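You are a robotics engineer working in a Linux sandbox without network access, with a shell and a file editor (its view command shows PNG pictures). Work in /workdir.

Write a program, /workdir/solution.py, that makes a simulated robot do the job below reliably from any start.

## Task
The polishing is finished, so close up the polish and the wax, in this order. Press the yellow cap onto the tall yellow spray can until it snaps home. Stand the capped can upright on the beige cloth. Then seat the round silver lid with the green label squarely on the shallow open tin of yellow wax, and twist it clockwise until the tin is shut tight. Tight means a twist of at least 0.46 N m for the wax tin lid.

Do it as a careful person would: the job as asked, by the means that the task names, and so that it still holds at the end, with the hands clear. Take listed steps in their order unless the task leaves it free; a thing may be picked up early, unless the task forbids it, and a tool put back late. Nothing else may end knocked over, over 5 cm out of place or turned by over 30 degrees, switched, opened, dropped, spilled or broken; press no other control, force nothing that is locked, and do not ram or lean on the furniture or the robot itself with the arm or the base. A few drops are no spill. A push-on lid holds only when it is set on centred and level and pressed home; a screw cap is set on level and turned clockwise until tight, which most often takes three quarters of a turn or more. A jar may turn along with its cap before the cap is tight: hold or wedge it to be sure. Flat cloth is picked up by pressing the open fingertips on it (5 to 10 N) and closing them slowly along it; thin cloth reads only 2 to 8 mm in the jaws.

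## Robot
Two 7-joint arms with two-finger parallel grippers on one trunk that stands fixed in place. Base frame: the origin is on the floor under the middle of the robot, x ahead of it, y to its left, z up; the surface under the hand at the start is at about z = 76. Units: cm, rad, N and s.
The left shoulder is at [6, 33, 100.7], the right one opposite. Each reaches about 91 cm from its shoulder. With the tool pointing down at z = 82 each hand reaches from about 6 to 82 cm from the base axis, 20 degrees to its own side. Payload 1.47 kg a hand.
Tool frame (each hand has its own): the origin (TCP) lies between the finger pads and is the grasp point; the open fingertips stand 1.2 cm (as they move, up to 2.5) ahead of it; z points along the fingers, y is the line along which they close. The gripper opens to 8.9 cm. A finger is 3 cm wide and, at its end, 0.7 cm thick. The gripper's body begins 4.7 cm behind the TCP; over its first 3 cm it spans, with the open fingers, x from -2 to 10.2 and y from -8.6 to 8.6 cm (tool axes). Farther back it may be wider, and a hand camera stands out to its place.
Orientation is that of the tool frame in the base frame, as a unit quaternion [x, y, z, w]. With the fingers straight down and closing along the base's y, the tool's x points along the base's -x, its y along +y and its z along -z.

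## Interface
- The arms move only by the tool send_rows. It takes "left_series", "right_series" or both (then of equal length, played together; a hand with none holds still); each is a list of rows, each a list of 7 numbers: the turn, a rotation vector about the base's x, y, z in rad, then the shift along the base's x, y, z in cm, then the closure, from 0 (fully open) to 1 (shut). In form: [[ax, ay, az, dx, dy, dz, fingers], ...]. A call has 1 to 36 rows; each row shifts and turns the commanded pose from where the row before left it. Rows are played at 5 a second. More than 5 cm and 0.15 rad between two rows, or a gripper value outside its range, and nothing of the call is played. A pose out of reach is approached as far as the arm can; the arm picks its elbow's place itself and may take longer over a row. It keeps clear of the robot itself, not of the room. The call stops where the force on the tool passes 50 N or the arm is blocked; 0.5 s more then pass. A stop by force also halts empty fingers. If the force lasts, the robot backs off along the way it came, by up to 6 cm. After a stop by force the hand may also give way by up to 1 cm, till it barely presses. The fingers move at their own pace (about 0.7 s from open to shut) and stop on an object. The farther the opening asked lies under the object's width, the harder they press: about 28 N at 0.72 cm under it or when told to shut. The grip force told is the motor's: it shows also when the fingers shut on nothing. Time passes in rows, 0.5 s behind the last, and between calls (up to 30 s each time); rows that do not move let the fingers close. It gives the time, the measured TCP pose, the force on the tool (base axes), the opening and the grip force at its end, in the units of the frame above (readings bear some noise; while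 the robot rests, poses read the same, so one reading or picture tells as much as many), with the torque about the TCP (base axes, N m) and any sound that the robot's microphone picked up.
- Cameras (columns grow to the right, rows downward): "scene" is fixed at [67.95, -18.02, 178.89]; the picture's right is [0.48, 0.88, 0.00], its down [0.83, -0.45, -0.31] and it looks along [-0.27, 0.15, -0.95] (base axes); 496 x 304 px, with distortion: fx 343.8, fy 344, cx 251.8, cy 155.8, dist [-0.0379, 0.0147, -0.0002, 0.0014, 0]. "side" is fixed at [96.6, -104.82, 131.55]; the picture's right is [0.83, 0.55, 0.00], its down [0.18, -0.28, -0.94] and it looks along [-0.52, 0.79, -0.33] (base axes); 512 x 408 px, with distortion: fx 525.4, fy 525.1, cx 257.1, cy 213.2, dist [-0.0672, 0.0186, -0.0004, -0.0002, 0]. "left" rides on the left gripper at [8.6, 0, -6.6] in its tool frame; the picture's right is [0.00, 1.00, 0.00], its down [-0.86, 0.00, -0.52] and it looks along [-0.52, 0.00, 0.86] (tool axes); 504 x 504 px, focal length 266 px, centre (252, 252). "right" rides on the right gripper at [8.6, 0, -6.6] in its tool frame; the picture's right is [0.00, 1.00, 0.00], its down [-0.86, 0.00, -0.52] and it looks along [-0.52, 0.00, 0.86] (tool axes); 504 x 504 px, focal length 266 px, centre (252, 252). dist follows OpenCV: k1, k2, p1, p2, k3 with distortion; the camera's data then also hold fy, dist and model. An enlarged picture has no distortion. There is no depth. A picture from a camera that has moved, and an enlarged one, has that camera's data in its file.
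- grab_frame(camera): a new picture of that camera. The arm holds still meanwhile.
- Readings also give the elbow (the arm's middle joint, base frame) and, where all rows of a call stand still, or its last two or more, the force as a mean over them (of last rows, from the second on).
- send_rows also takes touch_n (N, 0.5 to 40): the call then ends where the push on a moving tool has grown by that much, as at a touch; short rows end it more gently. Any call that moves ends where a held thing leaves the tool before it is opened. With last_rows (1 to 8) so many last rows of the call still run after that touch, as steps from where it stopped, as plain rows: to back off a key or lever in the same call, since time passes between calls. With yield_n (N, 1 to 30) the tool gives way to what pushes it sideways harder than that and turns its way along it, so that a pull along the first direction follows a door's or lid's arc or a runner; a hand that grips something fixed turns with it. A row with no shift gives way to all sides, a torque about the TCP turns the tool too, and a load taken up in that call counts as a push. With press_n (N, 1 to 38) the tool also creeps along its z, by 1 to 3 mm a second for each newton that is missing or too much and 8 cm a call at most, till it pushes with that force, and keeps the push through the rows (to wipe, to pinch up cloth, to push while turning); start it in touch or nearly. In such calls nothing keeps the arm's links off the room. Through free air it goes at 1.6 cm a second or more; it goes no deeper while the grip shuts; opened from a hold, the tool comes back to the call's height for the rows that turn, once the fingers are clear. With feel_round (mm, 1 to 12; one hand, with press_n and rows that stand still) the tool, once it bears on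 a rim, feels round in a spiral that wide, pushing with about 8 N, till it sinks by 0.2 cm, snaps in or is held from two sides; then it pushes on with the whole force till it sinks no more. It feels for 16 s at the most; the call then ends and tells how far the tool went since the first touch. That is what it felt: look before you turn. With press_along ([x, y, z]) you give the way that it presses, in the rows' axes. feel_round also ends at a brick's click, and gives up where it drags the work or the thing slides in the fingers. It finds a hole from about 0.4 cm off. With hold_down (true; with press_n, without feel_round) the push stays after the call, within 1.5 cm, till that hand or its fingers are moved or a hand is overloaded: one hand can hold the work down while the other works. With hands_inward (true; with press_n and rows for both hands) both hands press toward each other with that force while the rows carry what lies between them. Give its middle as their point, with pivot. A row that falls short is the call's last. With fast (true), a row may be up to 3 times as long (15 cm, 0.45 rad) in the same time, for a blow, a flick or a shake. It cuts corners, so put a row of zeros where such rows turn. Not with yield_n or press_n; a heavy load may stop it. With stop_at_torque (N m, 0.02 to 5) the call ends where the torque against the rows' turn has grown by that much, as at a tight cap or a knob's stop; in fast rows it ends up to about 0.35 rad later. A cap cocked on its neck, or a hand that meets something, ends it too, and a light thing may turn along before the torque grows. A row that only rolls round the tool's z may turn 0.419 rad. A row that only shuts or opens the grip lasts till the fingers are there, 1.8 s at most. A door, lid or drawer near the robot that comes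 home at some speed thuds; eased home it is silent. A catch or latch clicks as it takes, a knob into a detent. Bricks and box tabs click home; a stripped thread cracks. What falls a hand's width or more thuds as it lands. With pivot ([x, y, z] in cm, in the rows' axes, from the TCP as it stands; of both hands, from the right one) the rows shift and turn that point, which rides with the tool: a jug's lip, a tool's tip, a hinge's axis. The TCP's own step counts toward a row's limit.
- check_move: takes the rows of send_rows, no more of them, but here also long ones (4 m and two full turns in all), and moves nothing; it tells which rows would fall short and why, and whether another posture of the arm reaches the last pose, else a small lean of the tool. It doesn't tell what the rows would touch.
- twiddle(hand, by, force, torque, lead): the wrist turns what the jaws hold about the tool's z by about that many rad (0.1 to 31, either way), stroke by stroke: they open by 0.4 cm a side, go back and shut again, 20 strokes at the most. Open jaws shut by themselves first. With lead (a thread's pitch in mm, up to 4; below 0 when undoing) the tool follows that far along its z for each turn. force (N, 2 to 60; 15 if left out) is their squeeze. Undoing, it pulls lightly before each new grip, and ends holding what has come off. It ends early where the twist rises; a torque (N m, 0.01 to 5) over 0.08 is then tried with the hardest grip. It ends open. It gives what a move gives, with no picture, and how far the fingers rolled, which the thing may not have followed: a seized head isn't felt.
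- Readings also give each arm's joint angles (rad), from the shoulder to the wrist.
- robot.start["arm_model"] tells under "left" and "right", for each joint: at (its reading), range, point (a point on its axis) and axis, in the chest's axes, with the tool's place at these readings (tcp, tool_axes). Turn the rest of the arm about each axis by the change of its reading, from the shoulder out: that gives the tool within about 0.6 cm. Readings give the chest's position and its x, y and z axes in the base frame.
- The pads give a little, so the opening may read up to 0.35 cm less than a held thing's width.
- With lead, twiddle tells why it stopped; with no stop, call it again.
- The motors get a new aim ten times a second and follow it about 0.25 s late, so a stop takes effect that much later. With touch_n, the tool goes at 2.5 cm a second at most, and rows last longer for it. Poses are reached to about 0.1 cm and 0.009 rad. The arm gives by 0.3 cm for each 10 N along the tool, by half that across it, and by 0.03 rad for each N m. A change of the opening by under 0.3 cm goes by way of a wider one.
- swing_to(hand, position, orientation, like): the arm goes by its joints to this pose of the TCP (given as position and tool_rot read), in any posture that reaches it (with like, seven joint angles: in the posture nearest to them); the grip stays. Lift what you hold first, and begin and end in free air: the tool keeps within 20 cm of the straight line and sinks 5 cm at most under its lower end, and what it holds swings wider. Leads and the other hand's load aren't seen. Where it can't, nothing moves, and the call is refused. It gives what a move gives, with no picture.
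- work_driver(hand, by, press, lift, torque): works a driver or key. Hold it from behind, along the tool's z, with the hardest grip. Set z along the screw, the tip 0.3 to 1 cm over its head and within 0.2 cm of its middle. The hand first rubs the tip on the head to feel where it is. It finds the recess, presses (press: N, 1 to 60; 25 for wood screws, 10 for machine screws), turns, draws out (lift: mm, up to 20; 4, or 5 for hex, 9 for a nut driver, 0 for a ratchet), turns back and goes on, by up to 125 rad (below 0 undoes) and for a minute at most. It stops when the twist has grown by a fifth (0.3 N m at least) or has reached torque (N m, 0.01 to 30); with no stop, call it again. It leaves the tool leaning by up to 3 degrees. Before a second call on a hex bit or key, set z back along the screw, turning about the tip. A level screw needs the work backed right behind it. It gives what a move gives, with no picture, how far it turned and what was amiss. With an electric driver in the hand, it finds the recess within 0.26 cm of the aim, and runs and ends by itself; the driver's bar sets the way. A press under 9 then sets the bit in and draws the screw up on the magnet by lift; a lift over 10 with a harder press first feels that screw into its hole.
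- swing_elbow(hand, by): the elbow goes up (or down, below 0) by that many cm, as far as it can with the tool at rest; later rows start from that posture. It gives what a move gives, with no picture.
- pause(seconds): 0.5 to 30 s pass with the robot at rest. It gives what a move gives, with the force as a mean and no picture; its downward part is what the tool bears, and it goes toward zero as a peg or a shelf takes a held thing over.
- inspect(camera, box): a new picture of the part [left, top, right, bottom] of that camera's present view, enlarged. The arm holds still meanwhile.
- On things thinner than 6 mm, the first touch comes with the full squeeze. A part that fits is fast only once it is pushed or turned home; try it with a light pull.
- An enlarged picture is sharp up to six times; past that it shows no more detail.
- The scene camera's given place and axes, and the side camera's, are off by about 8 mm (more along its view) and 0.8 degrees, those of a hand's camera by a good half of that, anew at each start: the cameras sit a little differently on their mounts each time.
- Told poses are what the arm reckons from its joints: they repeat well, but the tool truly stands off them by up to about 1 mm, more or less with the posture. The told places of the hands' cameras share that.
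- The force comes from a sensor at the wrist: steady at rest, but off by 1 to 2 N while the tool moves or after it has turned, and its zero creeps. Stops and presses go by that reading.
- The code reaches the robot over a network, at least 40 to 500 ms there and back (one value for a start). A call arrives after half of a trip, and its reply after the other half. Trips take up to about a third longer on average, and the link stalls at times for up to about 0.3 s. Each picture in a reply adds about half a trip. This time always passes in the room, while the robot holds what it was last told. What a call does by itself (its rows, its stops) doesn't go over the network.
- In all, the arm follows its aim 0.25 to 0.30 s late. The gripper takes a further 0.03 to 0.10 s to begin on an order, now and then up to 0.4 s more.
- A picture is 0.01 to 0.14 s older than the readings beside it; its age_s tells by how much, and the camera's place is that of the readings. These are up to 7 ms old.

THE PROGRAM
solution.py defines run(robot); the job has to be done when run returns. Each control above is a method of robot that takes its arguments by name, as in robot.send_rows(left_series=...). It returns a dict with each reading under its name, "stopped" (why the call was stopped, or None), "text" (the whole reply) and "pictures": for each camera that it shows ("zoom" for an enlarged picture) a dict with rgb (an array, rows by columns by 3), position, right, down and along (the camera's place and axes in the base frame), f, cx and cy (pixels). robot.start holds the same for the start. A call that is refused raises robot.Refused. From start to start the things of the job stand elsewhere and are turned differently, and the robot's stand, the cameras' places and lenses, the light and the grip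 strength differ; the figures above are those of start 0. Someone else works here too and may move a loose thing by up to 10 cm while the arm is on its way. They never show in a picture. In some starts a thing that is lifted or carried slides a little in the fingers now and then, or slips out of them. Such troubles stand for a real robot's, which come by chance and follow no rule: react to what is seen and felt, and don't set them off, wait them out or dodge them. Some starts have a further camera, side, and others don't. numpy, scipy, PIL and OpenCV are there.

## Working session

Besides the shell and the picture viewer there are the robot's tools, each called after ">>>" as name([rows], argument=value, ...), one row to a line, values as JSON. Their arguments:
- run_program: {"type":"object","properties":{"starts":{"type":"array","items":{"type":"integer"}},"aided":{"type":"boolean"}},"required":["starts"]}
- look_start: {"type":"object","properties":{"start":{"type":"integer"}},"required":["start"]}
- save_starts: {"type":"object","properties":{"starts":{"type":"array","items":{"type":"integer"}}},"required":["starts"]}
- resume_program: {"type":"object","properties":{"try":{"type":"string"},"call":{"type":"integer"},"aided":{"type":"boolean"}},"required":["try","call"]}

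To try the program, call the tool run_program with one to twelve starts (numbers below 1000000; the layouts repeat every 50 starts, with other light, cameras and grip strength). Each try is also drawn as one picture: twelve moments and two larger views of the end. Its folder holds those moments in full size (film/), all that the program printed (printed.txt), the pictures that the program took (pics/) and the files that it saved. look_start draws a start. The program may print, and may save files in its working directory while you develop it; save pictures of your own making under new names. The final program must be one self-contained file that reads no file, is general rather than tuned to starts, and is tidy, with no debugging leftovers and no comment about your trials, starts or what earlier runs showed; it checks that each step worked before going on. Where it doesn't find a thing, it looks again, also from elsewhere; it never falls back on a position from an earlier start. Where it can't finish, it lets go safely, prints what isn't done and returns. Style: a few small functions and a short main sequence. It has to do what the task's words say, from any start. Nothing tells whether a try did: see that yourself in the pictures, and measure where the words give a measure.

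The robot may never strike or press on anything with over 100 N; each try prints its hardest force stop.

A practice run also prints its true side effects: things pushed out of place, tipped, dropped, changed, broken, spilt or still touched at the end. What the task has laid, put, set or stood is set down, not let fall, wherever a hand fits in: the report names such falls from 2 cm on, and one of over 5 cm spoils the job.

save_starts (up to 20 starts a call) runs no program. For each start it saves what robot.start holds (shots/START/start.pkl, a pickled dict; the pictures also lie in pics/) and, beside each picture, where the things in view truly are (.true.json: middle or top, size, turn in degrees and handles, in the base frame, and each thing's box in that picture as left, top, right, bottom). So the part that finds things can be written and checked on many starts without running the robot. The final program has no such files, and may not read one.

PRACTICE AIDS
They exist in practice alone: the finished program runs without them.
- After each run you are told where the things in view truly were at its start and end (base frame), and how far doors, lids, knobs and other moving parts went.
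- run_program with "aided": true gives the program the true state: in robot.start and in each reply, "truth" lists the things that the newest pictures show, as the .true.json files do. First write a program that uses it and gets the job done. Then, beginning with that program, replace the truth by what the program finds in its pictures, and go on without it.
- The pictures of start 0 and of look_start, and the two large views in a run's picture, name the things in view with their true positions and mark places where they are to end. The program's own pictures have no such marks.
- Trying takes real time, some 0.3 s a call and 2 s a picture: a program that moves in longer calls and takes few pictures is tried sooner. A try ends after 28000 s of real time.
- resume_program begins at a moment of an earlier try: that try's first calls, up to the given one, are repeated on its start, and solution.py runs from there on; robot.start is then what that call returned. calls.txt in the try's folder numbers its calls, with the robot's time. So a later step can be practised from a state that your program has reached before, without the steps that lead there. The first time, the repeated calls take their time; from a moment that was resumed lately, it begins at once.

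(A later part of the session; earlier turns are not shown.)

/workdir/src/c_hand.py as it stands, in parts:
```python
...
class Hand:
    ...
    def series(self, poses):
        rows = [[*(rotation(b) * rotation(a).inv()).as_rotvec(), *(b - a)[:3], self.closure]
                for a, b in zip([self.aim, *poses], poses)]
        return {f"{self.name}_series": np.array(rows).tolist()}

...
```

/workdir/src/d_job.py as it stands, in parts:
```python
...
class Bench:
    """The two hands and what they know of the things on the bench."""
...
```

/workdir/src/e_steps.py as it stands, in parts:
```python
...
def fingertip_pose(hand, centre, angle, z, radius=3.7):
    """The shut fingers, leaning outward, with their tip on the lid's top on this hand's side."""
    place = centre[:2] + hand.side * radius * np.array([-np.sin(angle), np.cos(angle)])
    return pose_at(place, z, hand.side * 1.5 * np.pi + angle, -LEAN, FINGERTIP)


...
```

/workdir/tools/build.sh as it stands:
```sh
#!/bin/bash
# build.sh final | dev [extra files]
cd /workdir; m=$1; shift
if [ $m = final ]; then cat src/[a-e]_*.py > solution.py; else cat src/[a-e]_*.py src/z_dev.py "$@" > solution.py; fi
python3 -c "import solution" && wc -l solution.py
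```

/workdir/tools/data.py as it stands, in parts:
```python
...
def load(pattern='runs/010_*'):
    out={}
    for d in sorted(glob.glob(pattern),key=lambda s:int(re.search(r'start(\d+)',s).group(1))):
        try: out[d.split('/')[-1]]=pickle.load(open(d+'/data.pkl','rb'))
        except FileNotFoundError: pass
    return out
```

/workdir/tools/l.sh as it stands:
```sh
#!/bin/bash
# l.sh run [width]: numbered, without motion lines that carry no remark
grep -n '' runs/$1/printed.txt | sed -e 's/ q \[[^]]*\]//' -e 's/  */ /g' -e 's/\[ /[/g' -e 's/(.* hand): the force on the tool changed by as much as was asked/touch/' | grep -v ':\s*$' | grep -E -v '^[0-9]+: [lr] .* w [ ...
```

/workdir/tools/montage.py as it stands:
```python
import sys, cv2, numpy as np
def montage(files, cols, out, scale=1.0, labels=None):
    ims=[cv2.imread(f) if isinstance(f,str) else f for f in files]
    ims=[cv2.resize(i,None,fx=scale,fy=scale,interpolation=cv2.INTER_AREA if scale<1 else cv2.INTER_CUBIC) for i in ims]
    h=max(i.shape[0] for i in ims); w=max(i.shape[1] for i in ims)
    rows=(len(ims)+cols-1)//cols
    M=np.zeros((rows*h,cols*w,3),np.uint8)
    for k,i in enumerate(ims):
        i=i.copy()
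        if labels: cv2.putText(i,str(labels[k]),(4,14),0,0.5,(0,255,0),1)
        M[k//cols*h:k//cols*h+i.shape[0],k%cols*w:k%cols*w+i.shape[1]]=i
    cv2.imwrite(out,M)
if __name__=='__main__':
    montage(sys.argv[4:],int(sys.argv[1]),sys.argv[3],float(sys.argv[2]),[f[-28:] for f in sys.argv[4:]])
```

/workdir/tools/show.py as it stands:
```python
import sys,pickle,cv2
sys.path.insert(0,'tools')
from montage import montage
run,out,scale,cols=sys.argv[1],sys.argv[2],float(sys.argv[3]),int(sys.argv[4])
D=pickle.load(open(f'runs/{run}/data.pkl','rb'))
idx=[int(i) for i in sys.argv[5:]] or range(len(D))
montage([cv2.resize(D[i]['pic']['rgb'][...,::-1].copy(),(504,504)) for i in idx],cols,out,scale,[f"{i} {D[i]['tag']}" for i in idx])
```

View /workdir/runs/023_start57/film.png

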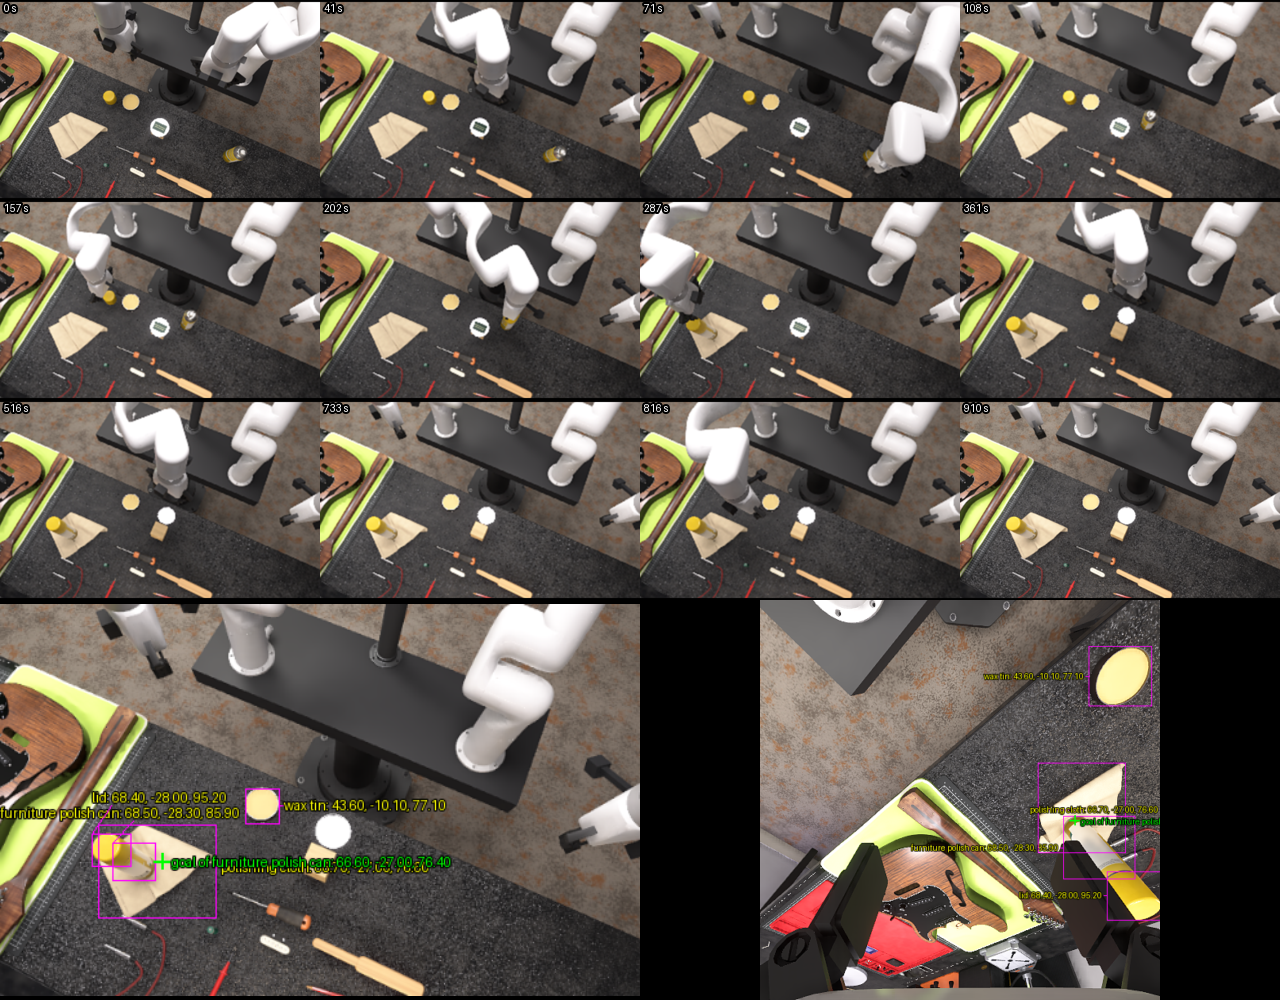

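```bash
cd /workdir && bash tools/l.sh 023_start54 230 | grep -n -B7 "held up" | cut -d: -f2- | cut -c1-250; for n in $(grep -n "held up" runs/023_start54/printed.txt | cut -d: -f1); do sed -n "$((n-5)),$((n))p" runs/023_start54/printed.txt | sed -e 's/  */ /g' | cut -c1-420; done
```

```text
 l 684.8 [47.37 -22.26 81.37 -1.43 -0.35 0.01] f [-4.7 3. 33.3] t [0.27 0.15 -0.01] w 0.0 21.8 press_n=36 hardest press of base, trunk or arm so far: 57 N
# move_fingertips 0.06 tin 85.0 lid 161.0
 r 686.2 [48.03 -28.59 81.38 1.62 -0.34 -0.01] f [2.7 -2.4 36.9] t [-0.36 -0.08 -0.01] w 0.0 21.8 press_n=36 hardest press of base, trunk or arm so far: 57 N
 l 686.2 [47.77 -22.21 81.34 -1.52 -0.35 0.01] f [-2.5 -0.5 34.3] t [0.21 0.06 -0.03] w 0.0 22.3 press_n=36 hardest press of base, trunk or arm so far: 57 N
# move_fingertips 0.12 tin 85.0 lid 154.0
 r 688.1 [47.7 -28.55 81.46 1.52 -0.34 -0. ] f [-2.7 1.1 5.5] t [-0.1 0.18 -0.01] w 0.0 22.0 press_n=36 hardest press of base, trunk or arm so far: 57 N stopped in row 4 (left hand): the arm was blocked
 l 688.1 [48.03 -22.21 81.43 -1.63 -0.34 0.01] f [-2.1 0.9 4. ] t [0.14 0.05 0.02] w 0.0 22.0 press_n=36 hardest press of base, trunk or arm so far: 57 N stopped in row 4 (left hand): the arm was blocked
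355:Setback: the hands were held up at the lid
--
 l 750.4 [47.76 -22.35 81.32 -1.53 -0.35 0.01] f [-7.4 0.2 35.6] t [0.18 0.22 -0.04] w 0.0 22.5 press_n=36 hardest press of base, trunk or arm so far: 57 N
# move_fingertips 0.43 tin 84.0 lid 134.0
 r 751.8 [47.96 -28.61 81.36 1.52 -0.35 -0.01] f [13.4 -1.9 35.8] t [-0.27 -0.28 0.03] w 0.0 22.3 press_n=36 hardest press of base, trunk or arm so far: 57 N
 l 751.8 [47.96 -22.34 81.32 -1.62 -0.34 0.01] f [-5. -5.6 34.9] t [0.06 0.16 -0.02] w 0.0 21.7 press_n=36 hardest press of base, trunk or arm so far: 57 N
# move_fingertips 0.60 tin 83.0 lid 129.0
 r 753.7 [47.46 -28.52 81.42 1.42 -0.34 0. ] f [-1.9 0.4 3.6] t [0.05 0.16 0.01] w 0.0 22.5 press_n=36 hardest press of base, trunk or arm so far: 57 N stopped in row 4 (left hand): the arm was blocked
 l 753.7 [48.21 -22.32 81.41 -1.72 -0.35 -0. ] f [-0.7 0.8 2.5] t [0.08 0.09 -0.03] w 0.0 22.1 press_n=36 hardest press of base, trunk or arm so far: 57 N stopped in row 4 (left hand): the arm was blocked
402:Setback: the hands were held up at the lid
 r 686.2 [ 48.03 -28.59 81.38 1.62 -0.34 -0.01] f [ 2.7 -2.4 36.9] t [-0.36 -0.08 -0.01] w 0.0 21.8 press_n=36 q [ 0. 0.14 -0.03 2.38 0.54 0.72 1.07] hardest press of base, trunk or arm so far: 57 N
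 l 686.2 [ 47.77 -22.21 81.34 -1.52 -0.35 0.01] f [-2.5 -0.5 34.3] t [ 0.21 0.06 -0.03] w 0.0 22.3 press_n=36 q [ 1.07 0.77 -0.24 1.49 0.59 0.68 2.12] hardest press of base, trunk or arm so far: 57 N
# move_fingertips 0.12 tin 85.0 lid 154.0
 r 688.1 [ 47.7 -28.55 81.46 1.52 -0.34 -0. ] f [-2.7 1.1 5.5] t [-0.1 0.18 -0.01] w 0.0 22.0 press_n=36 q [ 0.01 0.11 -0.03 2.42 0.57 0.68 1.15] hardest press of base, trunk or arm so far: 57 N stopped in row 4 (left hand): the arm was blocked
 l 688.1 [ 48.03 -22.21 81.43 -1.63 -0.34 0.01] f [-2.1 0.9 4. ] t [0.14 0.05 0.02] w 0.0 22.0 press_n=36 q [ 1.03 0.78 -0.21 1.45 0.56 0.73 2.02] hardest press of base, trunk or arm so far: 57 N stopped in row 4 (left hand): the arm was blocked
Setback: the hands were held up at the lid
 r 751.8 [ 47.96 -28.61 81.36 1.52 -0.35 -0.01] f [13.4 -1.9 35.8] t [-0.27 -0.28 0.03] w 0.0 22.3 press_n=36 q [ 0.01 0.12 -0.03 2.41 0.58 0.68 1.13] hardest press of base, trunk or arm so far: 57 N
 l 751.8 [ 47.96 -22.34 81.32 -1.62 -0.34 0.01] f [-5. -5.6 34.9] t [ 0.06 0.16 -0.02] w 0.0 21.7 press_n=36 q [ 1.03 0.79 -0.21 1.44 0.56 0.73 2.03] hardest press of base, trunk or arm so far: 57 N
# move_fingertips 0.60 tin 83.0 lid 129.0
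 r 753.7 [ 47.46 -28.52 81.42 1.42 -0.34 0. ] f [-1.9 0.4 3.6] t [0.05 0.16 0.01] w 0.0 22.5 press_n=36 q [ 0.02 0.09 -0.03 2.45 0.59 0.64 1.22] hardest press of base, trunk or arm so far: 57 N stopped in row 4 (left hand): the arm was blocked
 l 753.7 [ 48.21 -22.32 81.41 -1.72 -0.35 -0. ] f [-0.7 0.8 2.5] t [ 0.08 0.09 -0.03] w 0.0 22.1 press_n=36 q [ 0.98 0.81 -0.17 1.4 0.56 0.79 1.93] hardest press of base, trunk or arm so far: 57 N stopped in row 4 (left hand): the arm was blocked
Setback: the hands were held up at the lid
```

```bash
cd /workdir && bash tools/l.sh 023_start54 200 | sed -n 1,48p
```

```text
13:# examine p9 True [0.98, 0.99] wax tin [47.13 -25.41 77.1 ] tilt 0.0 ERR [0.03 -0.01 0. ] true tilt 0
20:# examine p14 True [0.54, 0.54] tin lid [50.02 12.98 83.49] tilt 0.0 ERR [0.02 -0.02 -0.01] true tilt 0
21:# survey yellow cap [45.86 -15.22 78.6 ] tilt 0.0 ERR [-0.14 -0.22 0. ] true tilt 0; spray can [45.19 28.07 85.75] tilt 0.0 ERR [-0.21 -0.13 0.05] true tilt 0 mount [0.39 -0.03 0.77 0. 0. 0.01]
29:# examine p19 True [0.63, 0.65] spray can [45.4 28.19 85.75] tilt 0.0 ERR [-0. -0.01 0.05] true tilt 0
34:# spot p20 True [0.63, 0.69] spray can [45.39 28.23 85.75] tilt 0.0 ERR [-0.01 0.03 0.05] true tilt 0
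38:# free_spot [40. 19.]
41:# check_grasp p21 0.94 [-0.08 5.67 0. ] spray can [39.98 18.88 89.03] tilt 0.1 ERR [-0.02 0.08 0.03] true tilt 0
43: l 91.4 [40.01 19.04 91.43 1.57 0. 0. ] f [0.2 0.1 -3.1] t [-0.01 0.03 0. ] w 5.69 28.3 touch_n=5 stopped in row 14 touch
52:# examine p26 True [0.57, 0.57] spray can [40.04 18.99 85.75] tilt 0.0 ERR [0.04 -0.01 0.05] true tilt 0
59:# examine p31 True [0.8, 0.85] yellow cap [46.01 -15. 78.6 ] tilt 0.0 ERR [0.01 -0. 0. ] true tilt 0
65:# spot p32 True [0.8, 0.86] yellow cap [46.04 -15.01 78.6 ] tilt 0.0 ERR [0.04 -0.01 0. ] true tilt 0
70: r 156.2 [43.05 1.38 98.54 -1.57 0. 0.01] f [0.3 0.5 0.2] t [-0.08 0.05 -0.01] w 0.0 23.1 heard: thud stopped in row 14 (right hand): the held thing left the tool
71:Setback: the yellow cap slipped out of the fingers
82:# examine p37 True [0.56, 0.56] spray can [40.03 19. 85.75] tilt 0.0 ERR [0.03 0. 0.05] true tilt 0
89:# examine p42 True [0.46, 0.51] yellow cap [48.03 -1.85 78.85] tilt 90.0 [0.94 -0.35 0. ] ERR [0.13 -0.05 -0.05] true tilt 90
95:# spot p43 True [0.46, 0.79] yellow cap [48.05 -1.89 78.85] tilt 90.0 [0.93 -0.36 0. ] ERR [0.15 -0.09 -0.05] true tilt 90
99:# free_spot [48. -2.]
102:# check_grasp p44 0.76 [-0.01 -0.04 0.94] yellow cap [47.94 -1.95 82.04] tilt 44.8 [0.58 0.4 0.71] ERR [0.24 0.15 -0.06] true tilt 45
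104:# check_grasp p45 0.95 [-0.01 -0.04 0.94] yellow cap [47.91 -1.94 82.04] tilt 0.4 ERR [0.01 0.16 0.14] true tilt 1
106: r 232.8 [48.3 -1.91 82.65 -1.52 1.23 0.04] f [0.1 0. -0.1] t [0.01 0. 0.02] w 5.65 27.1 touch_n=5 the right wrist leant on something, up to 58 N hardest press of base, trunk or arm so far: 57 N s
107:Setback: the yellow cap met something too high up
108:# free_spot [48. -2.]
109: r 233.6 [48.29 -1.9 81.96 -1.52 1.23 0.04] f [0.5 -0.1 0.1] t [-0.03 0.03 0.06] w 5.65 27.4 hardest press of base, trunk or arm so far: 57 N
110: r 234.8 [47.97 -1.96 81.99 -1.57 1.23 -0. ] f [0. 0. 0.2] t [-0.04 0. 0. ] w 5.65 27.7 hardest press of base, trunk or arm so far: 57 N
111:# check_grasp p46 0.96 [-0.01 -0.04 0.94] yellow cap [47.97 -2. 81.99] tilt 0.1 ERR [0.07 0.2 0.19] true tilt 0
112: r 236.8 [47.96 -1.95 81.97 -1.57 1.23 -0. ] f [0.1 0.4 0.2] t [-0.06 0.01 0.01] w 5.65 28.0 hardest press of base, trunk or arm so far: 57 N
113: r 239.3 [48.32 -1.92 82.59 -1.52 1.23 0.05] f [-0.1 -0.1 -0.1] t [-0.01 -0.01 -0.01] w 5.65 27.9 touch_n=5 the right wrist leant on something, up to 58 N hardest press of base, trunk or arm so fa
114:# free_spot [48. -2.]
115: r 240.2 [48.33 -1.91 81.98 -1.52 1.23 0.05] f [-0.2 0.2 0. ] t [-0.03 0. -0.03] w 5.65 27.8 hardest press of base, trunk or arm so far: 57 N
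116: r 241.4 [48.01 -2. 81.97 -1.58 1.23 -0.01] f [0.1 0.2 -0.4] t [0.02 0.01 0.01] w 5.65 27.7 hardest press of base, trunk or arm so far: 57 N
117:# check_grasp p47 0.97 [-0.01 -0.04 0.94] yellow cap [48.01 -2.04 81.97] tilt 0.3 ERR [0.01 0.16 0.17] true tilt 0
118: r 243.4 [47.99 -1.99 81.98 -1.56 1.23 0.02] f [0.2 0.4 -0.6] t [0.05 0.01 0.03] w 5.65 28.4 hardest press of base, trunk or arm so far: 57 N
119: r 246.0 [48.21 -1.91 82.58 -1.52 1.23 0.06] f [-0.3 -0.4 -0.3] t [0.04 -0.01 -0.03] w 5.65 27.8 touch_n=5 the right wrist leant on something, up to 57 N hardest press of base, trunk or arm so far
120:# free_spot [48. -2.]
121: r 246.8 [48.24 -1.93 82. -1.52 1.23 0.06] f [-0.3 -0.7 0.3] t [-0.01 -0.01 -0.03] w 5.65 28.0 hardest press of base, trunk or arm so far: 57 N
122: r 248.0 [48.02 -1.96 82. -1.56 1.23 0.01] f [-0.2 -0.5 0.4] t [-0.05 -0.01 -0.03] w 5.65 28.0 hardest press of base, trunk or arm so far: 57 N
123:# check_grasp p48 0.96 [-0.01 -0.04 0.94] yellow cap [48.02 -2. 82. ] tilt 0.2 ERR [0.02 0.2 0.2 ] true tilt 0
124: r 249.9 [48.02 -1.95 81.98 -1.56 1.23 0. ] f [0.2 -0.4 0.3] t [-0.04 0.02 0.03] w 5.65 27.7 hardest press of base, trunk or arm so far: 57 N
125: r 251.7 [48.37 -1.89 81.34 -1.5 1.23 0.07] f [-0.2 0.2 0. ] t [-0.03 -0.02 -0.03] w 5.65 28.3 touch_n=5 the right wrist leant on something, up to 56 N hardest press of base, trunk or arm so far: 
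126:# free_spot [48. -2.]
127: r 252.6 [48.32 -1.97 81.82 -1.51 1.23 0.06] f [-0.1 0.4 -0.3] t [0.02 -0.01 -0.02] w 5.65 28.0 the right wrist leant on something, up to 12 N hardest press of base, trunk or arm so far: 57 N
128: r 253.8 [48.04 -1.99 82.11 -1.58 1.23 -0. ] f [-0.2 0.3 -0.6] t [0.06 -0.03 -0.02] w 5.65 27.6 hardest press of base, trunk or arm so far: 57 N
129:# check_grasp p49 0.94 [-0.01 -0.04 0.94] yellow cap [48.04 -2.03 82.11] tilt 0.0 ERR [0.04 0.17 0.21] true tilt 0
130: r 255.7 [47.98 -1.91 82.05 -1.58 1.23 -0. ] f [-0.4 0.1 -0.5] t [0.05 -0.03 -0.07] w 5.65 27.7 hardest press of base, trunk or arm so far: 57 N
131: r 257.6 [48.32 -1.89 81.4 -1.52 1.23 0.06] f [-0.1 0.1 0.1] t [-0.04 0. -0.01] w 5.65 27.9 touch_n=5 the right wrist leant on something, up to 57 N hardest press of base, trunk or arm so far: 57 
132: r 258.9 [48.57 -1.87 81.4 -1.47 1.23 0.11] f [0.1 -0.3 0.3] t [-0.04 0.01 0.02] w 5.65 27.8 touch_n=5 the right wrist leant on something, up to 57 N hardest press of base, trunk or arm so far: 57
133: r 260.1 [48.65 -1.87 81.42 -1.46 1.23 0.12] f [0.1 -0.2 0.3] t [-0.03 0. 0.01] w 8.89 0.1 the right wrist leant on something, up to 12 N hardest press of base, trunk or arm so far: 57 N
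134: r 262.9 [48.49 -1.92 106.36 -1.48 1.23 0.1 ] f [0.4 -0.5 0.8] t [-0.1 0.02 0.05] w 8.89 0.0 the right wrist leant on something, up to 9 N hardest press of base, trunk or arm so far: 57 N
```

```bash
cd /workdir && grep -c "was blocked" runs/*/printed.txt | grep -v ':0'; echo; grep -c "leant on" runs/*/printed.txt | grep -v ':0'; echo; grep -h -E "^   [lr] .* 1\.2[0-9] +-?0\.[0-9 ]+\] f" runs/*/printed.txt | grep touch_n | sed -e 's/  */ /g' -e 's/ f \[.* q / q /' | cut -c1-150; python3 - <<'E'
import pickle
s=pickle.load(open('shots/0/start.pkl','rb')); m=s['arm_model']['right']
for k,v in m.items():
    if k=='joints':
        for j in v: print(j)
    else: print(k,v)
E
```

```text
runs/023_start54/printed.txt:10

runs/023_start54/printed.txt:9

 r 202.8 [ 44.97 -31.24 79.17 -1.56 1.23 0.01] q [-0.47 0.58 -0.02 2.16 1. 1.45 -2.79] stopped in row 12 (right hand): the force on the tool changed b
 r 255.6 [ 44.96 -30.88 78.72 -1.57 1.23 0. ] q [-0.34 0.59 -0.14 2.16 1.06 1.49 -2.82] stopped in row 13 (right hand): the force on the tool changed 
 r 308.0 [ 39.02 -27.18 86.5 -1.58 1.23 0.01] q [ 1.18 -1.33 -1.78 2.57 -0.23 0.91 -1.72] stopped in row 15 (right hand): the force on the tool change
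 r 232.8 [48.3 -1.91 82.65 -1.52 1.23 0.04] q [-0.1 0.96 0.25 1.85 -1.74 -1.05 0.38] the right wrist leant on something, up to 58 N hardest press of b
 r 239.3 [48.32 -1.92 82.59 -1.52 1.23 0.05] q [-0.1 0.95 0.25 1.87 -1.71 -1.04 0.35] the right wrist leant on something, up to 58 N hardest press of 
 r 246.0 [48.21 -1.91 82.58 -1.52 1.23 0.06] q [-0.11 0.95 0.26 1.89 -1.7 -1.03 0.33] the right wrist leant on something, up to 57 N hardest press of 
 r 251.7 [48.37 -1.89 81.34 -1.5 1.23 0.07] q [-0.1 0.99 0.25 1.85 -1.71 -1.04 0.33] the right wrist leant on something, up to 56 N hardest press of b
 r 257.6 [48.32 -1.89 81.4 -1.52 1.23 0.06] q [-0.1 0.99 0.25 1.87 -1.7 -1.03 0.32] the right wrist leant on something, up to 57 N hardest press of ba
 r 258.9 [48.57 -1.87 81.4 -1.47 1.23 0.11] q [-0.1 0.99 0.25 1.86 -1.7 -1.03 0.31] the right wrist leant on something, up to 57 N hardest press of ba
at [1.1863, -0.55344, -0.48154, 2.07275, -0.24592, 1.5701, -2.37295]
range [[-3.05433, 3.05433], [-2.02458, 2.05949], [-3.05433, 3.05433], [-0.05236, 3.15905], [-3.05433, 3.05433], [-1.65806, 3.10669], [-3.05433, 3.05433]]
point [[6.0, -33.0, 0.0], [6.0, -33.0, 0.0], [0.22, -47.28, 24.92], [3.96, -44.52, 27.37], [29.91, -22.07, 34.86], [29.91, -22.07, 34.86], [35.37, -16.79, 25.16]]
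axis [[0.0, 0.0, 1.0], [-0.927, 0.3751, 0.0], [-0.1972, -0.4873, 0.8507], [-0.6739, 0.6976, 0.2434], [0.7191, 0.6949, -0.0008], [-0.6949, 0.7191, 0.0], [-0.0001, -0.0001, -1.0]]
slides [False, False, False, False, False, False, False]
tcp [35.37, -16.79, 10.18]
tool_axes [[-1.0, 0.0004, 0.0001], [0.0004, 1.0, -0.0001], [-0.0001, -0.0001, -1.0]]
```

```bash
cd /workdir && ls runs/023_start54 runs/023_start54/film; ls tools exp; cat exp/which.py; cat exp/mishaps.py
```

```text
runs/023_start54:
calls.txt
data.pkl
film
film.png
pics
printed.txt
solution.py

runs/023_start54/film:
00_0s.png
01_43s.png
02_71s.png
03_109s.png
04_142s.png
05_208s.png
06_263s.png
07_378s.png
08_472s.png
09_651s.png
10_764s.png
11_854s.png
exp:
grips.py
mishaps.py
offsets.py
tight.py
which.py

tools:
base.py
build.sh
data.py
gdata.py
gtest.py
l.sh
log.sh
lying.py
montage.py
moved.py
off.py
r.sh
s.sh
show.py
sub.py
t.sh
t2.py
t3.py
t4.py
t5.py
t_cal.py
t_fit.py
t_free.py
t_shape.py
t_shape2.py
tr.py
turn.py
undef.py
under.py
vis0.py
STARTS = {(35.35, -16.81): 0, (37.96, -9.62): 1, (54.98, -33.02): 2, (46.15, -3.75): 3, (36.52, -14.25): 4, (37.94, -9.59): 5, (31.77, -4.26): 6, (37.83, -10.04): 7, (48.24, -9.47): 8, (37.58, -11.26): 9, (36.46, -14.34): 10, (36.28, -14.72): 11, (35.24, -17.0): 12, (35.88, -15.65): 13, (38.25, -8.4): 14, (36.75, -13.38): 15, (36.38, -14.43): 16, (34.93, -17.63): 17, (35.55, -16.44): 18, (31.79, -22.82): 19}
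def which(robot):
    return STARTS[min(STARTS, key=lambda p: apart(p, robot.start["right_position"]))]
def once(name, mishap):
    real = getattr(Bench, name)
    def first(*a, **k):
        setattr(Bench, name, real)
        mishap(*a, **k)
    setattr(Bench, name, first)
def drop(hand):
    thing = hand.held
    hand.jaws(0); hand.send([hand.aim] * 10); hand.look()
    print('# DROPPED', TRUTH[NAMES[thing.name]])
    raise Setback('dropped on purpose')
def drop_beside(offset):
    def mishap(bench, hand, target, choose_yaw, foot_z):
        bench.carry(hand, target.centre[:2] + offset, choose_yaw(), foot_z)
        drop(hand)
    return mishap
def drop_leaning(place, yaw, pitch, gap):
    def mishap(bench, hand, *a):
        bench.carry(hand, place, yaw)
        thing = hand.held
        pose = pose_at(place, 0, yaw, pitch)
        half = replace(thing, axis=rotation(pose).apply(hand.grasp[1])).half_height
        hand.move(pose_at(place, BENCH + half + gap, yaw, pitch, hand.grasp[0]), 1, 0.07)
        drop(hand)
    return mishap
def fake_pop(bench, hand, *a):
    hand.to_height(hand.aim[2] + 4); bench.capped_can.grip = 6.6
    bench.sounds.append('pop'); raise Setback('pop on purpose')
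def loose_cap(bench):
    set_cap_on(bench); bench.sounds.append('snap'); bench.capped_can.grip = 8.6
def feel(robot, bench, s):
    hand, lid, tin = bench.right, bench.lid, bench.tin
    bench.pick(hand, lid)
    def truth():
        hand.view_of(robot.grab_frame(camera='right'), 'right'); return TRUTH['wax tin lid']['centre'], TRUTH['wax tin lid']['tilt'], TRUTH['wax tin']['centre'], TRUTH['wax tin']['yaw']
    for i, off in enumerate((0.45, 0.35, 0.25, 0.2, 0.3, 0.15)):
        a = 1.3 * s + 2.2 * i; OFF = off * np.array([np.cos(a), np.sin(a)])
        bench.carry_over(hand, tin, lambda: -0.3, tin.top + 7)
        bench.touch_down(hand, tin.centre[:2] + OFF, LID_SEAT, 3)
        print('# FEEL offset', OFF, 'z', hand.pose[2], *truth())
        r = robot.send_rows(**hand.series([hand.aim] * 6), press_n=8, feel_round=4); hand.arrived(r, hand.aim)
        print('# FEEL    after', hand.pose[:3], *truth(), [l for l in r['text'].split('\n') if 'touch' in l or 'felt' in l], r['stopped'])
        hand.to_height(84, 0.7)
def experiment(robot):
    s = which(robot)
    bench = Bench(robot)
    attempt(survey, bench)
    if s not in (17, 19): return feel(robot, bench, s)
    if s == 19:
        attempt(cap_the_can, bench)
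        once('carry_over', drop_leaning((36, -20), -1.0, 0.5, 0.5))
    else:
        bench.find(bench.open_can); hand = bench.hand_for(bench.open_can.centre); bench.pick(hand, bench.open_can)
        with suppress(Setback): drop_leaning((38, 26), hand.wrap(1.3), 0.5, 0.5)(bench, hand)
        let_go(bench)
    for _ in range(2):
        try: stand_can_on_cloth(bench); print('Done'); break
        except Setback as e: print('Setback', e); let_go(bench)
    let_go(bench)
```

```bash
cd /workdir && grep -n "was blocked" runs/023_start54/printed.txt | sed -e 's/  */ /g' | cut -c1-120; sed -n '335,356p' runs/023_start54/printed.txt | sed -e 's/  */ /g' -e 's/hardest.*//' | cut -c1-170; grep -l . runs/*start4/printed.txt; python3 -c "
import cv2,numpy as np
a=[cv2.imread('runs/023_start54/film/'+f) for f in ('09_651s.png','10_764s.png')]; print(a[0].shape); cv2.imwrite('view/a.png',np.hstack(a))"
```

```text
106: r 232.8 [48.3 -1.91 82.65 -1.52 1.23 0.04] f [ 0.1 0. -0.1] t [0.01 0. 0.02] w 5.65 27.1 touch_n=5 q [-0.1 0.96 0.2
113: r 239.3 [48.32 -1.92 82.59 -1.52 1.23 0.05] f [-0.1 -0.1 -0.1] t [-0.01 -0.01 -0.01] w 5.65 27.9 touch_n=5 q [-0.1 
119: r 246.0 [48.21 -1.91 82.58 -1.52 1.23 0.06] f [-0.3 -0.4 -0.3] t [ 0.04 -0.01 -0.03] w 5.65 27.8 touch_n=5 q [-0.11
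125: r 251.7 [48.37 -1.89 81.34 -1.5 1.23 0.07] f [-0.2 0.2 0. ] t [-0.03 -0.02 -0.03] w 5.65 28.3 touch_n=5 q [-0.1 0.9
131: r 257.6 [48.32 -1.89 81.4 -1.52 1.23 0.06] f [-0.1 0.1 0.1] t [-0.04 0. -0.01] w 5.65 27.9 touch_n=5 q [-0.1 0.99 0
132: r 258.9 [48.57 -1.87 81.4 -1.47 1.23 0.11] f [ 0.1 -0.3 0.3] t [-0.04 0.01 0.02] w 5.65 27.8 touch_n=5 q [-0.1 0.99
353: r 688.1 [ 47.7 -28.55 81.46 1.52 -0.34 -0. ] f [-2.7 1.1 5.5] t [-0.1 0.18 -0.01] w 0.0 22.0 press_n=36 q [ 0.01 0.
354: l 688.1 [ 48.03 -22.21 81.43 -1.63 -0.34 0.01] f [-2.1 0.9 4. ] t [0.14 0.05 0.02] w 0.0 22.0 press_n=36 q [ 1.03 0
400: r 753.7 [ 47.46 -28.52 81.42 1.42 -0.34 0. ] f [-1.9 0.4 3.6] t [0.05 0.16 0.01] w 0.0 22.5 press_n=36 q [ 0.02 0.0
401: l 753.7 [ 48.21 -22.32 81.41 -1.72 -0.35 -0. ] f [-0.7 0.8 2.5] t [ 0.08 0.09 -0.03] w 0.0 22.1 press_n=36 q [ 0.98
 r 678.2 [ 48.78 -28.25 81.97 1.92 -0.34 0. ] f [-0.1 0.1 0.6] t [-0.04 -0.05 0. ] w 0.0 22.4 q [-0.01 0.2 -0.01 2.26 0.43 0.86 0.89] 
 l 678.2 [ 46.62 -22.26 82.02 -1.22 -0.34 0. ] f [0.1 0.2 0. ] t [-0.03 0.02 -0.01] w 0.0 19.4 q [ 1.22 0.73 -0.37 1.58 0.59 0.6 2.45] 
# move_fingertips -0.02 tin 85.0 lid 172.0
 r 679.4 [ 48.78 -28.25 81.97 1.92 -0.34 0. ] f [-0.3 0.4 0.6] t [-0.07 -0.06 0. ] w 0.0 22.8 q [-0.01 0.2 -0.01 2.26 0.43 0.86 0.89] 
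 l 679.4 [ 46.58 -22.25 82.01 -1.22 -0.34 0. ] f [ 0.1 0.2 -0.2] t [-0.04 0.01 -0.01] w 0.0 19.6 q [ 1.22 0.73 -0.37 1.58 0.59 0.6 2.45] 
# move_fingertips -0.02 tin 85.0 lid 172.0
 r 682.0 [ 49.09 -28.26 81.39 1.92 -0.33 -0.01] f [-10.9 0. 36.6] t [-0.3 0.15 -0.03] w 0.0 22.1 press_n=36 q [-0.01 0.22 -0.01 2.26 0.43 0.83 0.89] 
 l 682.0 [ 46.62 -22.4 81.37 -1.22 -0.35 0. ] f [-11.7 12.5 35.9] t [0.55 0.38 0.06] w 0.0 22.6 press_n=36 q [ 1.21 0.75 -0.35 1.57 0.6 0.58 2.44] 
# move_fingertips -0.10 tin 86.0 lid 174.0
 r 683.4 [ 48.85 -28.4 81.38 1.83 -0.34 -0.02] f [-4.3 -0.8 35.3] t [-0.26 0.05 -0.02] w 0.0 21.5 press_n=36 q [-0.01 0.19 -0.02 2.29 0.48 0.8 0.93] 
 l 683.4 [ 46.93 -22.36 81.36 -1.32 -0.35 0. ] f [-10.2 10. 35.8] t [0.47 0.35 0. ] w 0.0 22.3 press_n=36 q [ 1.16 0.76 -0.31 1.54 0.6 0.62 2.33] 
# move_fingertips 0.05 tin 85.0 lid 169.0
 r 684.8 [ 48.46 -28.54 81.36 1.72 -0.34 -0.01] f [-2.2 -2. 37.8] t [-0.28 0.01 0.03] w 0.0 22.2 press_n=36 q [-0. 0.17 -0.02 2.33 0.5 0.76 1.01] 
 l 684.8 [ 47.37 -22.26 81.37 -1.43 -0.35 0.01] f [-4.7 3. 33.3] t [ 0.27 0.15 -0.01] w 0.0 21.8 press_n=36 q [ 1.11 0.76 -0.28 1.52 0.59 0.64 2.22] 
# move_fingertips 0.06 tin 85.0 lid 161.0
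 r 686.2 [ 48.03 -28.59 81.38 1.62 -0.34 -0.01] f [ 2.7 -2.4 36.9] t [-0.36 -0.08 -0.01] w 0.0 21.8 press_n=36 q [ 0. 0.14 -0.03 2.38 0.54 0.72 1.07] 
 l 686.2 [ 47.77 -22.21 81.34 -1.52 -0.35 0.01] f [-2.5 -0.5 34.3] t [ 0.21 0.06 -0.03] w 0.0 22.3 press_n=36 q [ 1.07 0.77 -0.24 1.49 0.59 0.68 2.12] 
# move_fingertips 0.12 tin 85.0 lid 154.0
 r 688.1 [ 47.7 -28.55 81.46 1.52 -0.34 -0. ] f [-2.7 1.1 5.5] t [-0.1 0.18 -0.01] w 0.0 22.0 press_n=36 q [ 0.01 0.11 -0.03 2.42 0.57 0.68 1.15] 
 l 688.1 [ 48.03 -22.21 81.43 -1.63 -0.34 0.01] f [-2.1 0.9 4. ] t [0.14 0.05 0.02] w 0.0 22.0 press_n=36 q [ 1.03 0.78 -0.21 1.45 0.56 0.73 2.02] 
Setback: the hands were held up at the lid
 r 690.9 [ 47.7 -28.56 106.36 1.52 -0.34 -0. ] f [ 0.4 0.5 -0.1] t [-0.05 0.06 0.03] w 0.0 22.5 q [-0.02 -0.22 -0.05 2.03 0.34 1.35 1.47] 
runs/008_start4/printed.txt
runs/012_start4/printed.txt
runs/013_start4/printed.txt
runs/014_start4/printed.txt
runs/015_start4/printed.txt
runs/016_start4/printed.txt
runs/020_start4/printed.txt
(400, 640, 3)
```

View /workdir/view/a.png

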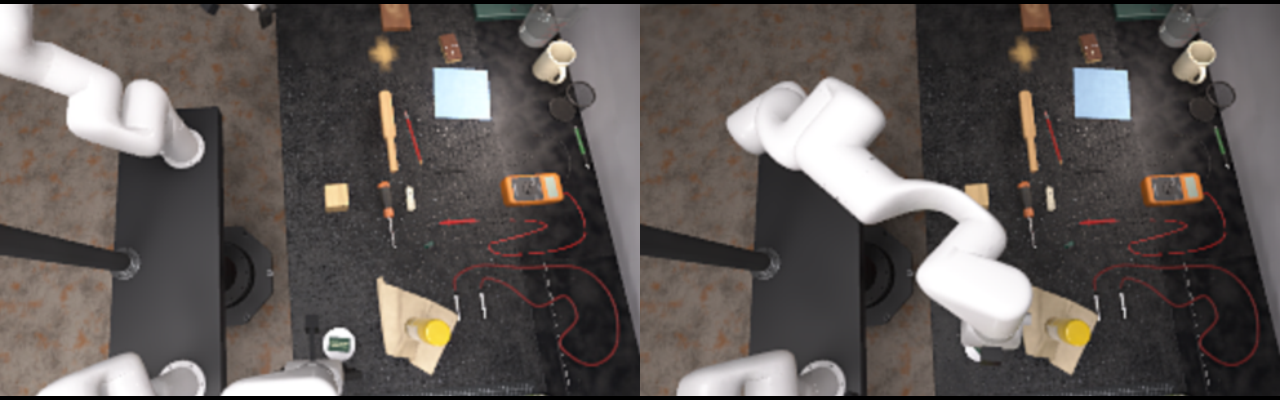

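```bash
cd /workdir && grep -n -E "68[4-9]\.[0-9]" runs/023_start54/calls.txt | cut -c1-300; grep -n -E " (22[0-9]|21[0-9])\.[0-9]" runs/023_start54/calls.txt | cut -c1-200; head -3 runs/023_start54/calls.txt;  grep -n -E " (33[0-9]|34[0-9]|35[0-9])\.[0-9]" runs/023_start57/calls.txt | cut -c1-200
```

```text
392:392 684.8 s send_rows
393:393 686.2 s send_rows
394:394 688.1 s send_rows
124:124 210.4 s send_rows
125:125 210.5 s grab_frame
126:126 211.4 s send_rows
127:127 215.4 s send_rows
128:128 217.1 s send_rows
129:129 218.4 s send_rows
130:130 222.8 s send_rows
131:131 222.9 s grab_frame
132:132 228.3 s send_rows
133:133 228.4 s grab_frame
1 2.0 s swing_to
2 3.9 s swing_to
3 4.0 s grab_frame
174:174 336.2 s send_rows
175:175 337.7 s send_rows
176:176 337.8 s grab_frame
177:177 338.9 s send_rows
178:178 341.6 s send_rows
179:179 347.2 s send_rows
180:180 349.5 s send_rows
181:181 352.1 s send_rows
182:182 353.1 s send_rows
183:183 353.9 s send_rows
184:184 356.6 s swing_to
185:185 357.5 s send_rows
186:186 358.4 s send_rows
```

```bash
cd /workdir && cat > exp/blocked.py <<'E'
def experiment(robot):
    bench = Bench(robot); centre = np.array([47.85, -25.4, 78.1]); z = 79.15
    for h in bench.hands: h.closure = 1
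    angle = 0.05
    for i in range(5):
        poses = {}
        for h in bench.hands:
            h.aim = fingertip_pose(h, centre, angle, z)
            poses[h] = [fingertip_pose(h, centre, a, z) for a in [angle - 0.05] + [angle - 0.1] * 3]
        angle -= 0.1
        r = robot.send_rows(**bench.right.series(poses[bench.right]), **bench.left.series(poses[bench.left]), press_n=36, press_along=[0, 0, -1])
        print('# TEXT', [l for l in r['text'].split('\n') if not l.startswith(('left_', 'right_', 'chest'))])
E
bash tools/build.sh dev exp/blocked.py
```

```text
1107 solution.py
```

>>> resume_program(try="023_start54", call=393)

```text
start 54: the program ran to its end; ended at 693 s after 5 calls; force stops 0; side effects: wax tin/cap is still touched; picture: runs/024_start54/film.png
truly, at the start (base frame, cm): furniture polish can middle [45.4, 28.2, 85.7], turned 175.0 degrees; polishing cloth middle [66.6, -22.0, 76.8], its own corners [[60.5, -9.0, 76.1], [68.4, -24.1, 76.1], [70.9, -34.9, 76.1], [80.4, -20.9, 76.1]], 70% lying open; wax tin middle [47.1, -25.4, 77.1], turned 86.0 degrees; wax tin lid middle [50.0, 13.0, 83.5], turned -90.0 degrees; maple test block middle [50.0, 13.0, 79.5], turned -90.0 degrees; lid middle [46.0, -15.0, 78.6], turned -90.0 degrees
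truly, at the end (base frame, cm): furniture polish can middle [68.0, -22.7, 85.9], turned 171.0 degrees; polishing cloth middle [66.6, -22.0, 76.6], its own corners [[60.6, -8.9, 76.1], [68.0, -24.2, 76.0], [70.9, -34.9, 76.1], [80.4, -20.8, 76.3]], 70% lying open; wax tin middle [47.9, -25.3, 77.1], turned 83.0 degrees; wax tin lid middle [47.9, -25.3, 78.1], turned 130.0 degrees; lid middle [68.0, -22.5, 95.1], turned -32.0 degrees; guitar neck middle [68.9, -45.7, 78.7], turned -90.0 degrees; guitar end jack plug middle [80.0, -18.0, 76.7], turned 179.0 degrees; penlight battery middle [74.0, -1.5, 78.5], turned -90.0 degrees; cross screwdriver middle [64.5, 7.0, 77.5], turned -86.0 degrees; maple test block middle [50.0, 13.0, 79.5], turned -90.0 degrees; amp end jack plug middle [87.0, -18.0, 76.7], turned 178.0 degrees; plush towel middle [68.1, -62.4, 76.6], its own corners [[36.2, -41.9, 76.5], [36.2, -82.1, 76.5], [99.9, -82.8, 76.4], [99.8, -42.5, 76.4]], 100% lying open; guitar body middle [65.3, -66.3, 79.4], turned -90.0 degrees; spare pickup middle [70.5, 12.0, 76.8], turned -90.0 degrees; red test probe middle [82.5, 4.5, 76.5], turned -90.0 degrees
truly, parts that move: sixth tuning key turns from 0 (shut) to 360 (open) degrees: -0 at the start, -0 to -0 on the way, -0 at the end
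```

```bash
cd /workdir && grep -v '^\s*$' runs/024_start54/printed.txt | sed -e 's/  */ /g' -e 's/ q \[.*//' | cut -c1-520
```

```text
 r 687.6 [ 47.73 -28.56 81.38 1.52 -0.35 -0.01] f [ 3.6 -2.6 34.7] t [-0.34 0. -0.03] w 0.0 21.4 press_n=36
 l 687.6 [ 48.06 -22.24 81.33 -1.62 -0.34 0.01] f [-3.8 0.6 37.5] t [ 0.27 0.05 -0.01] w 0.0 21.5 press_n=36
# TEXT ['time_s: 687.6', "left joints allow a turn about the tool's z of: [5.934, -1.222]", "right joints allow a turn about the tool's z of: [1.92, -4.189]", 'hardest press of base, trunk or arm so far: 57 N', 'stops so far: 6']
 r 689.0 [ 47.45 -28.57 81.37 1.42 -0.35 -0.01] f [ 3.2 -2.3 36.4] t [-0.31 0.01 0.03] w 0.0 21.5 press_n=36
 l 689.0 [ 48.33 -22.28 81.33 -1.73 -0.34 0.02] f [-3.9 0.8 36. ] t [0.22 0.05 0.01] w 0.0 22.4 press_n=36
# TEXT ['time_s: 689.0', "left joints allow a turn about the tool's z of: [5.76, -1.222]", "right joints allow a turn about the tool's z of: [1.92, -4.189]", 'hardest press of base, trunk or arm so far: 57 N', 'stops so far: 6']
 r 690.4 [ 47.2 -28.51 81.38 1.32 -0.35 -0.01] f [ 5.2 -2.4 35.1] t [-0.26 -0.01 -0.01] w 0.0 22.0 press_n=36
 l 690.4 [ 48.57 -22.31 81.33 -1.82 -0.34 0.01] f [-4.7 1.4 36.6] t [ 0.24 0.1 -0.03] w 0.0 22.1 press_n=36
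# TEXT ['time_s: 690.4', "left joints allow a turn about the tool's z of: [5.585, -1.396]", "right joints allow a turn about the tool's z of: [1.745, -4.363]", 'hardest press of base, trunk or arm so far: 57 N', 'stops so far: 6']
 r 691.8 [ 46.97 -28.43 81.37 1.22 -0.35 -0.01] f [ 5.3 -4.6 37.3] t [-0.34 0.1 0. ] w 0.0 22.2 press_n=36
 l 691.8 [ 48.77 -22.37 81.3 -1.93 -0.33 0.02] f [-6. 2.7 36.2] t [ 0.28 0.09 -0.02] w 0.0 22.0 press_n=36
# TEXT ['time_s: 691.8', "left joints allow a turn about the tool's z of: [5.411, -1.396]", "right joints allow a turn about the tool's z of: [1.745, -4.363]", 'hardest press of base, trunk or arm so far: 57 N', 'stops so far: 6']
 r 693.2 [ 46.73 -28.38 81.38 1.12 -0.36 -0.01] f [ 7.7 -4.6 36. ] t [-0.29 0.02 0.01] w 0.0 21.7 press_n=36
 l 693.2 [ 48.98 -22.45 81.31 -2.02 -0.33 0.02] f [-7.2 3.6 36. ] t [ 0.31 0.15 -0.04] w 0.0 22.7 press_n=36
# TEXT ['time_s: 693.2', "left joints allow a turn about the tool's z of: [5.236, -1.571]", "right joints allow a turn about the tool's z of: [1.571, -4.363]", 'hardest press of base, trunk or arm so far: 57 N', 'stops so far: 6']
```

```bash
cd /workdir && python3 tools/show.py 023_start57 view/a.png 0.8 3 61 62 65
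```

```text
(no output)
```

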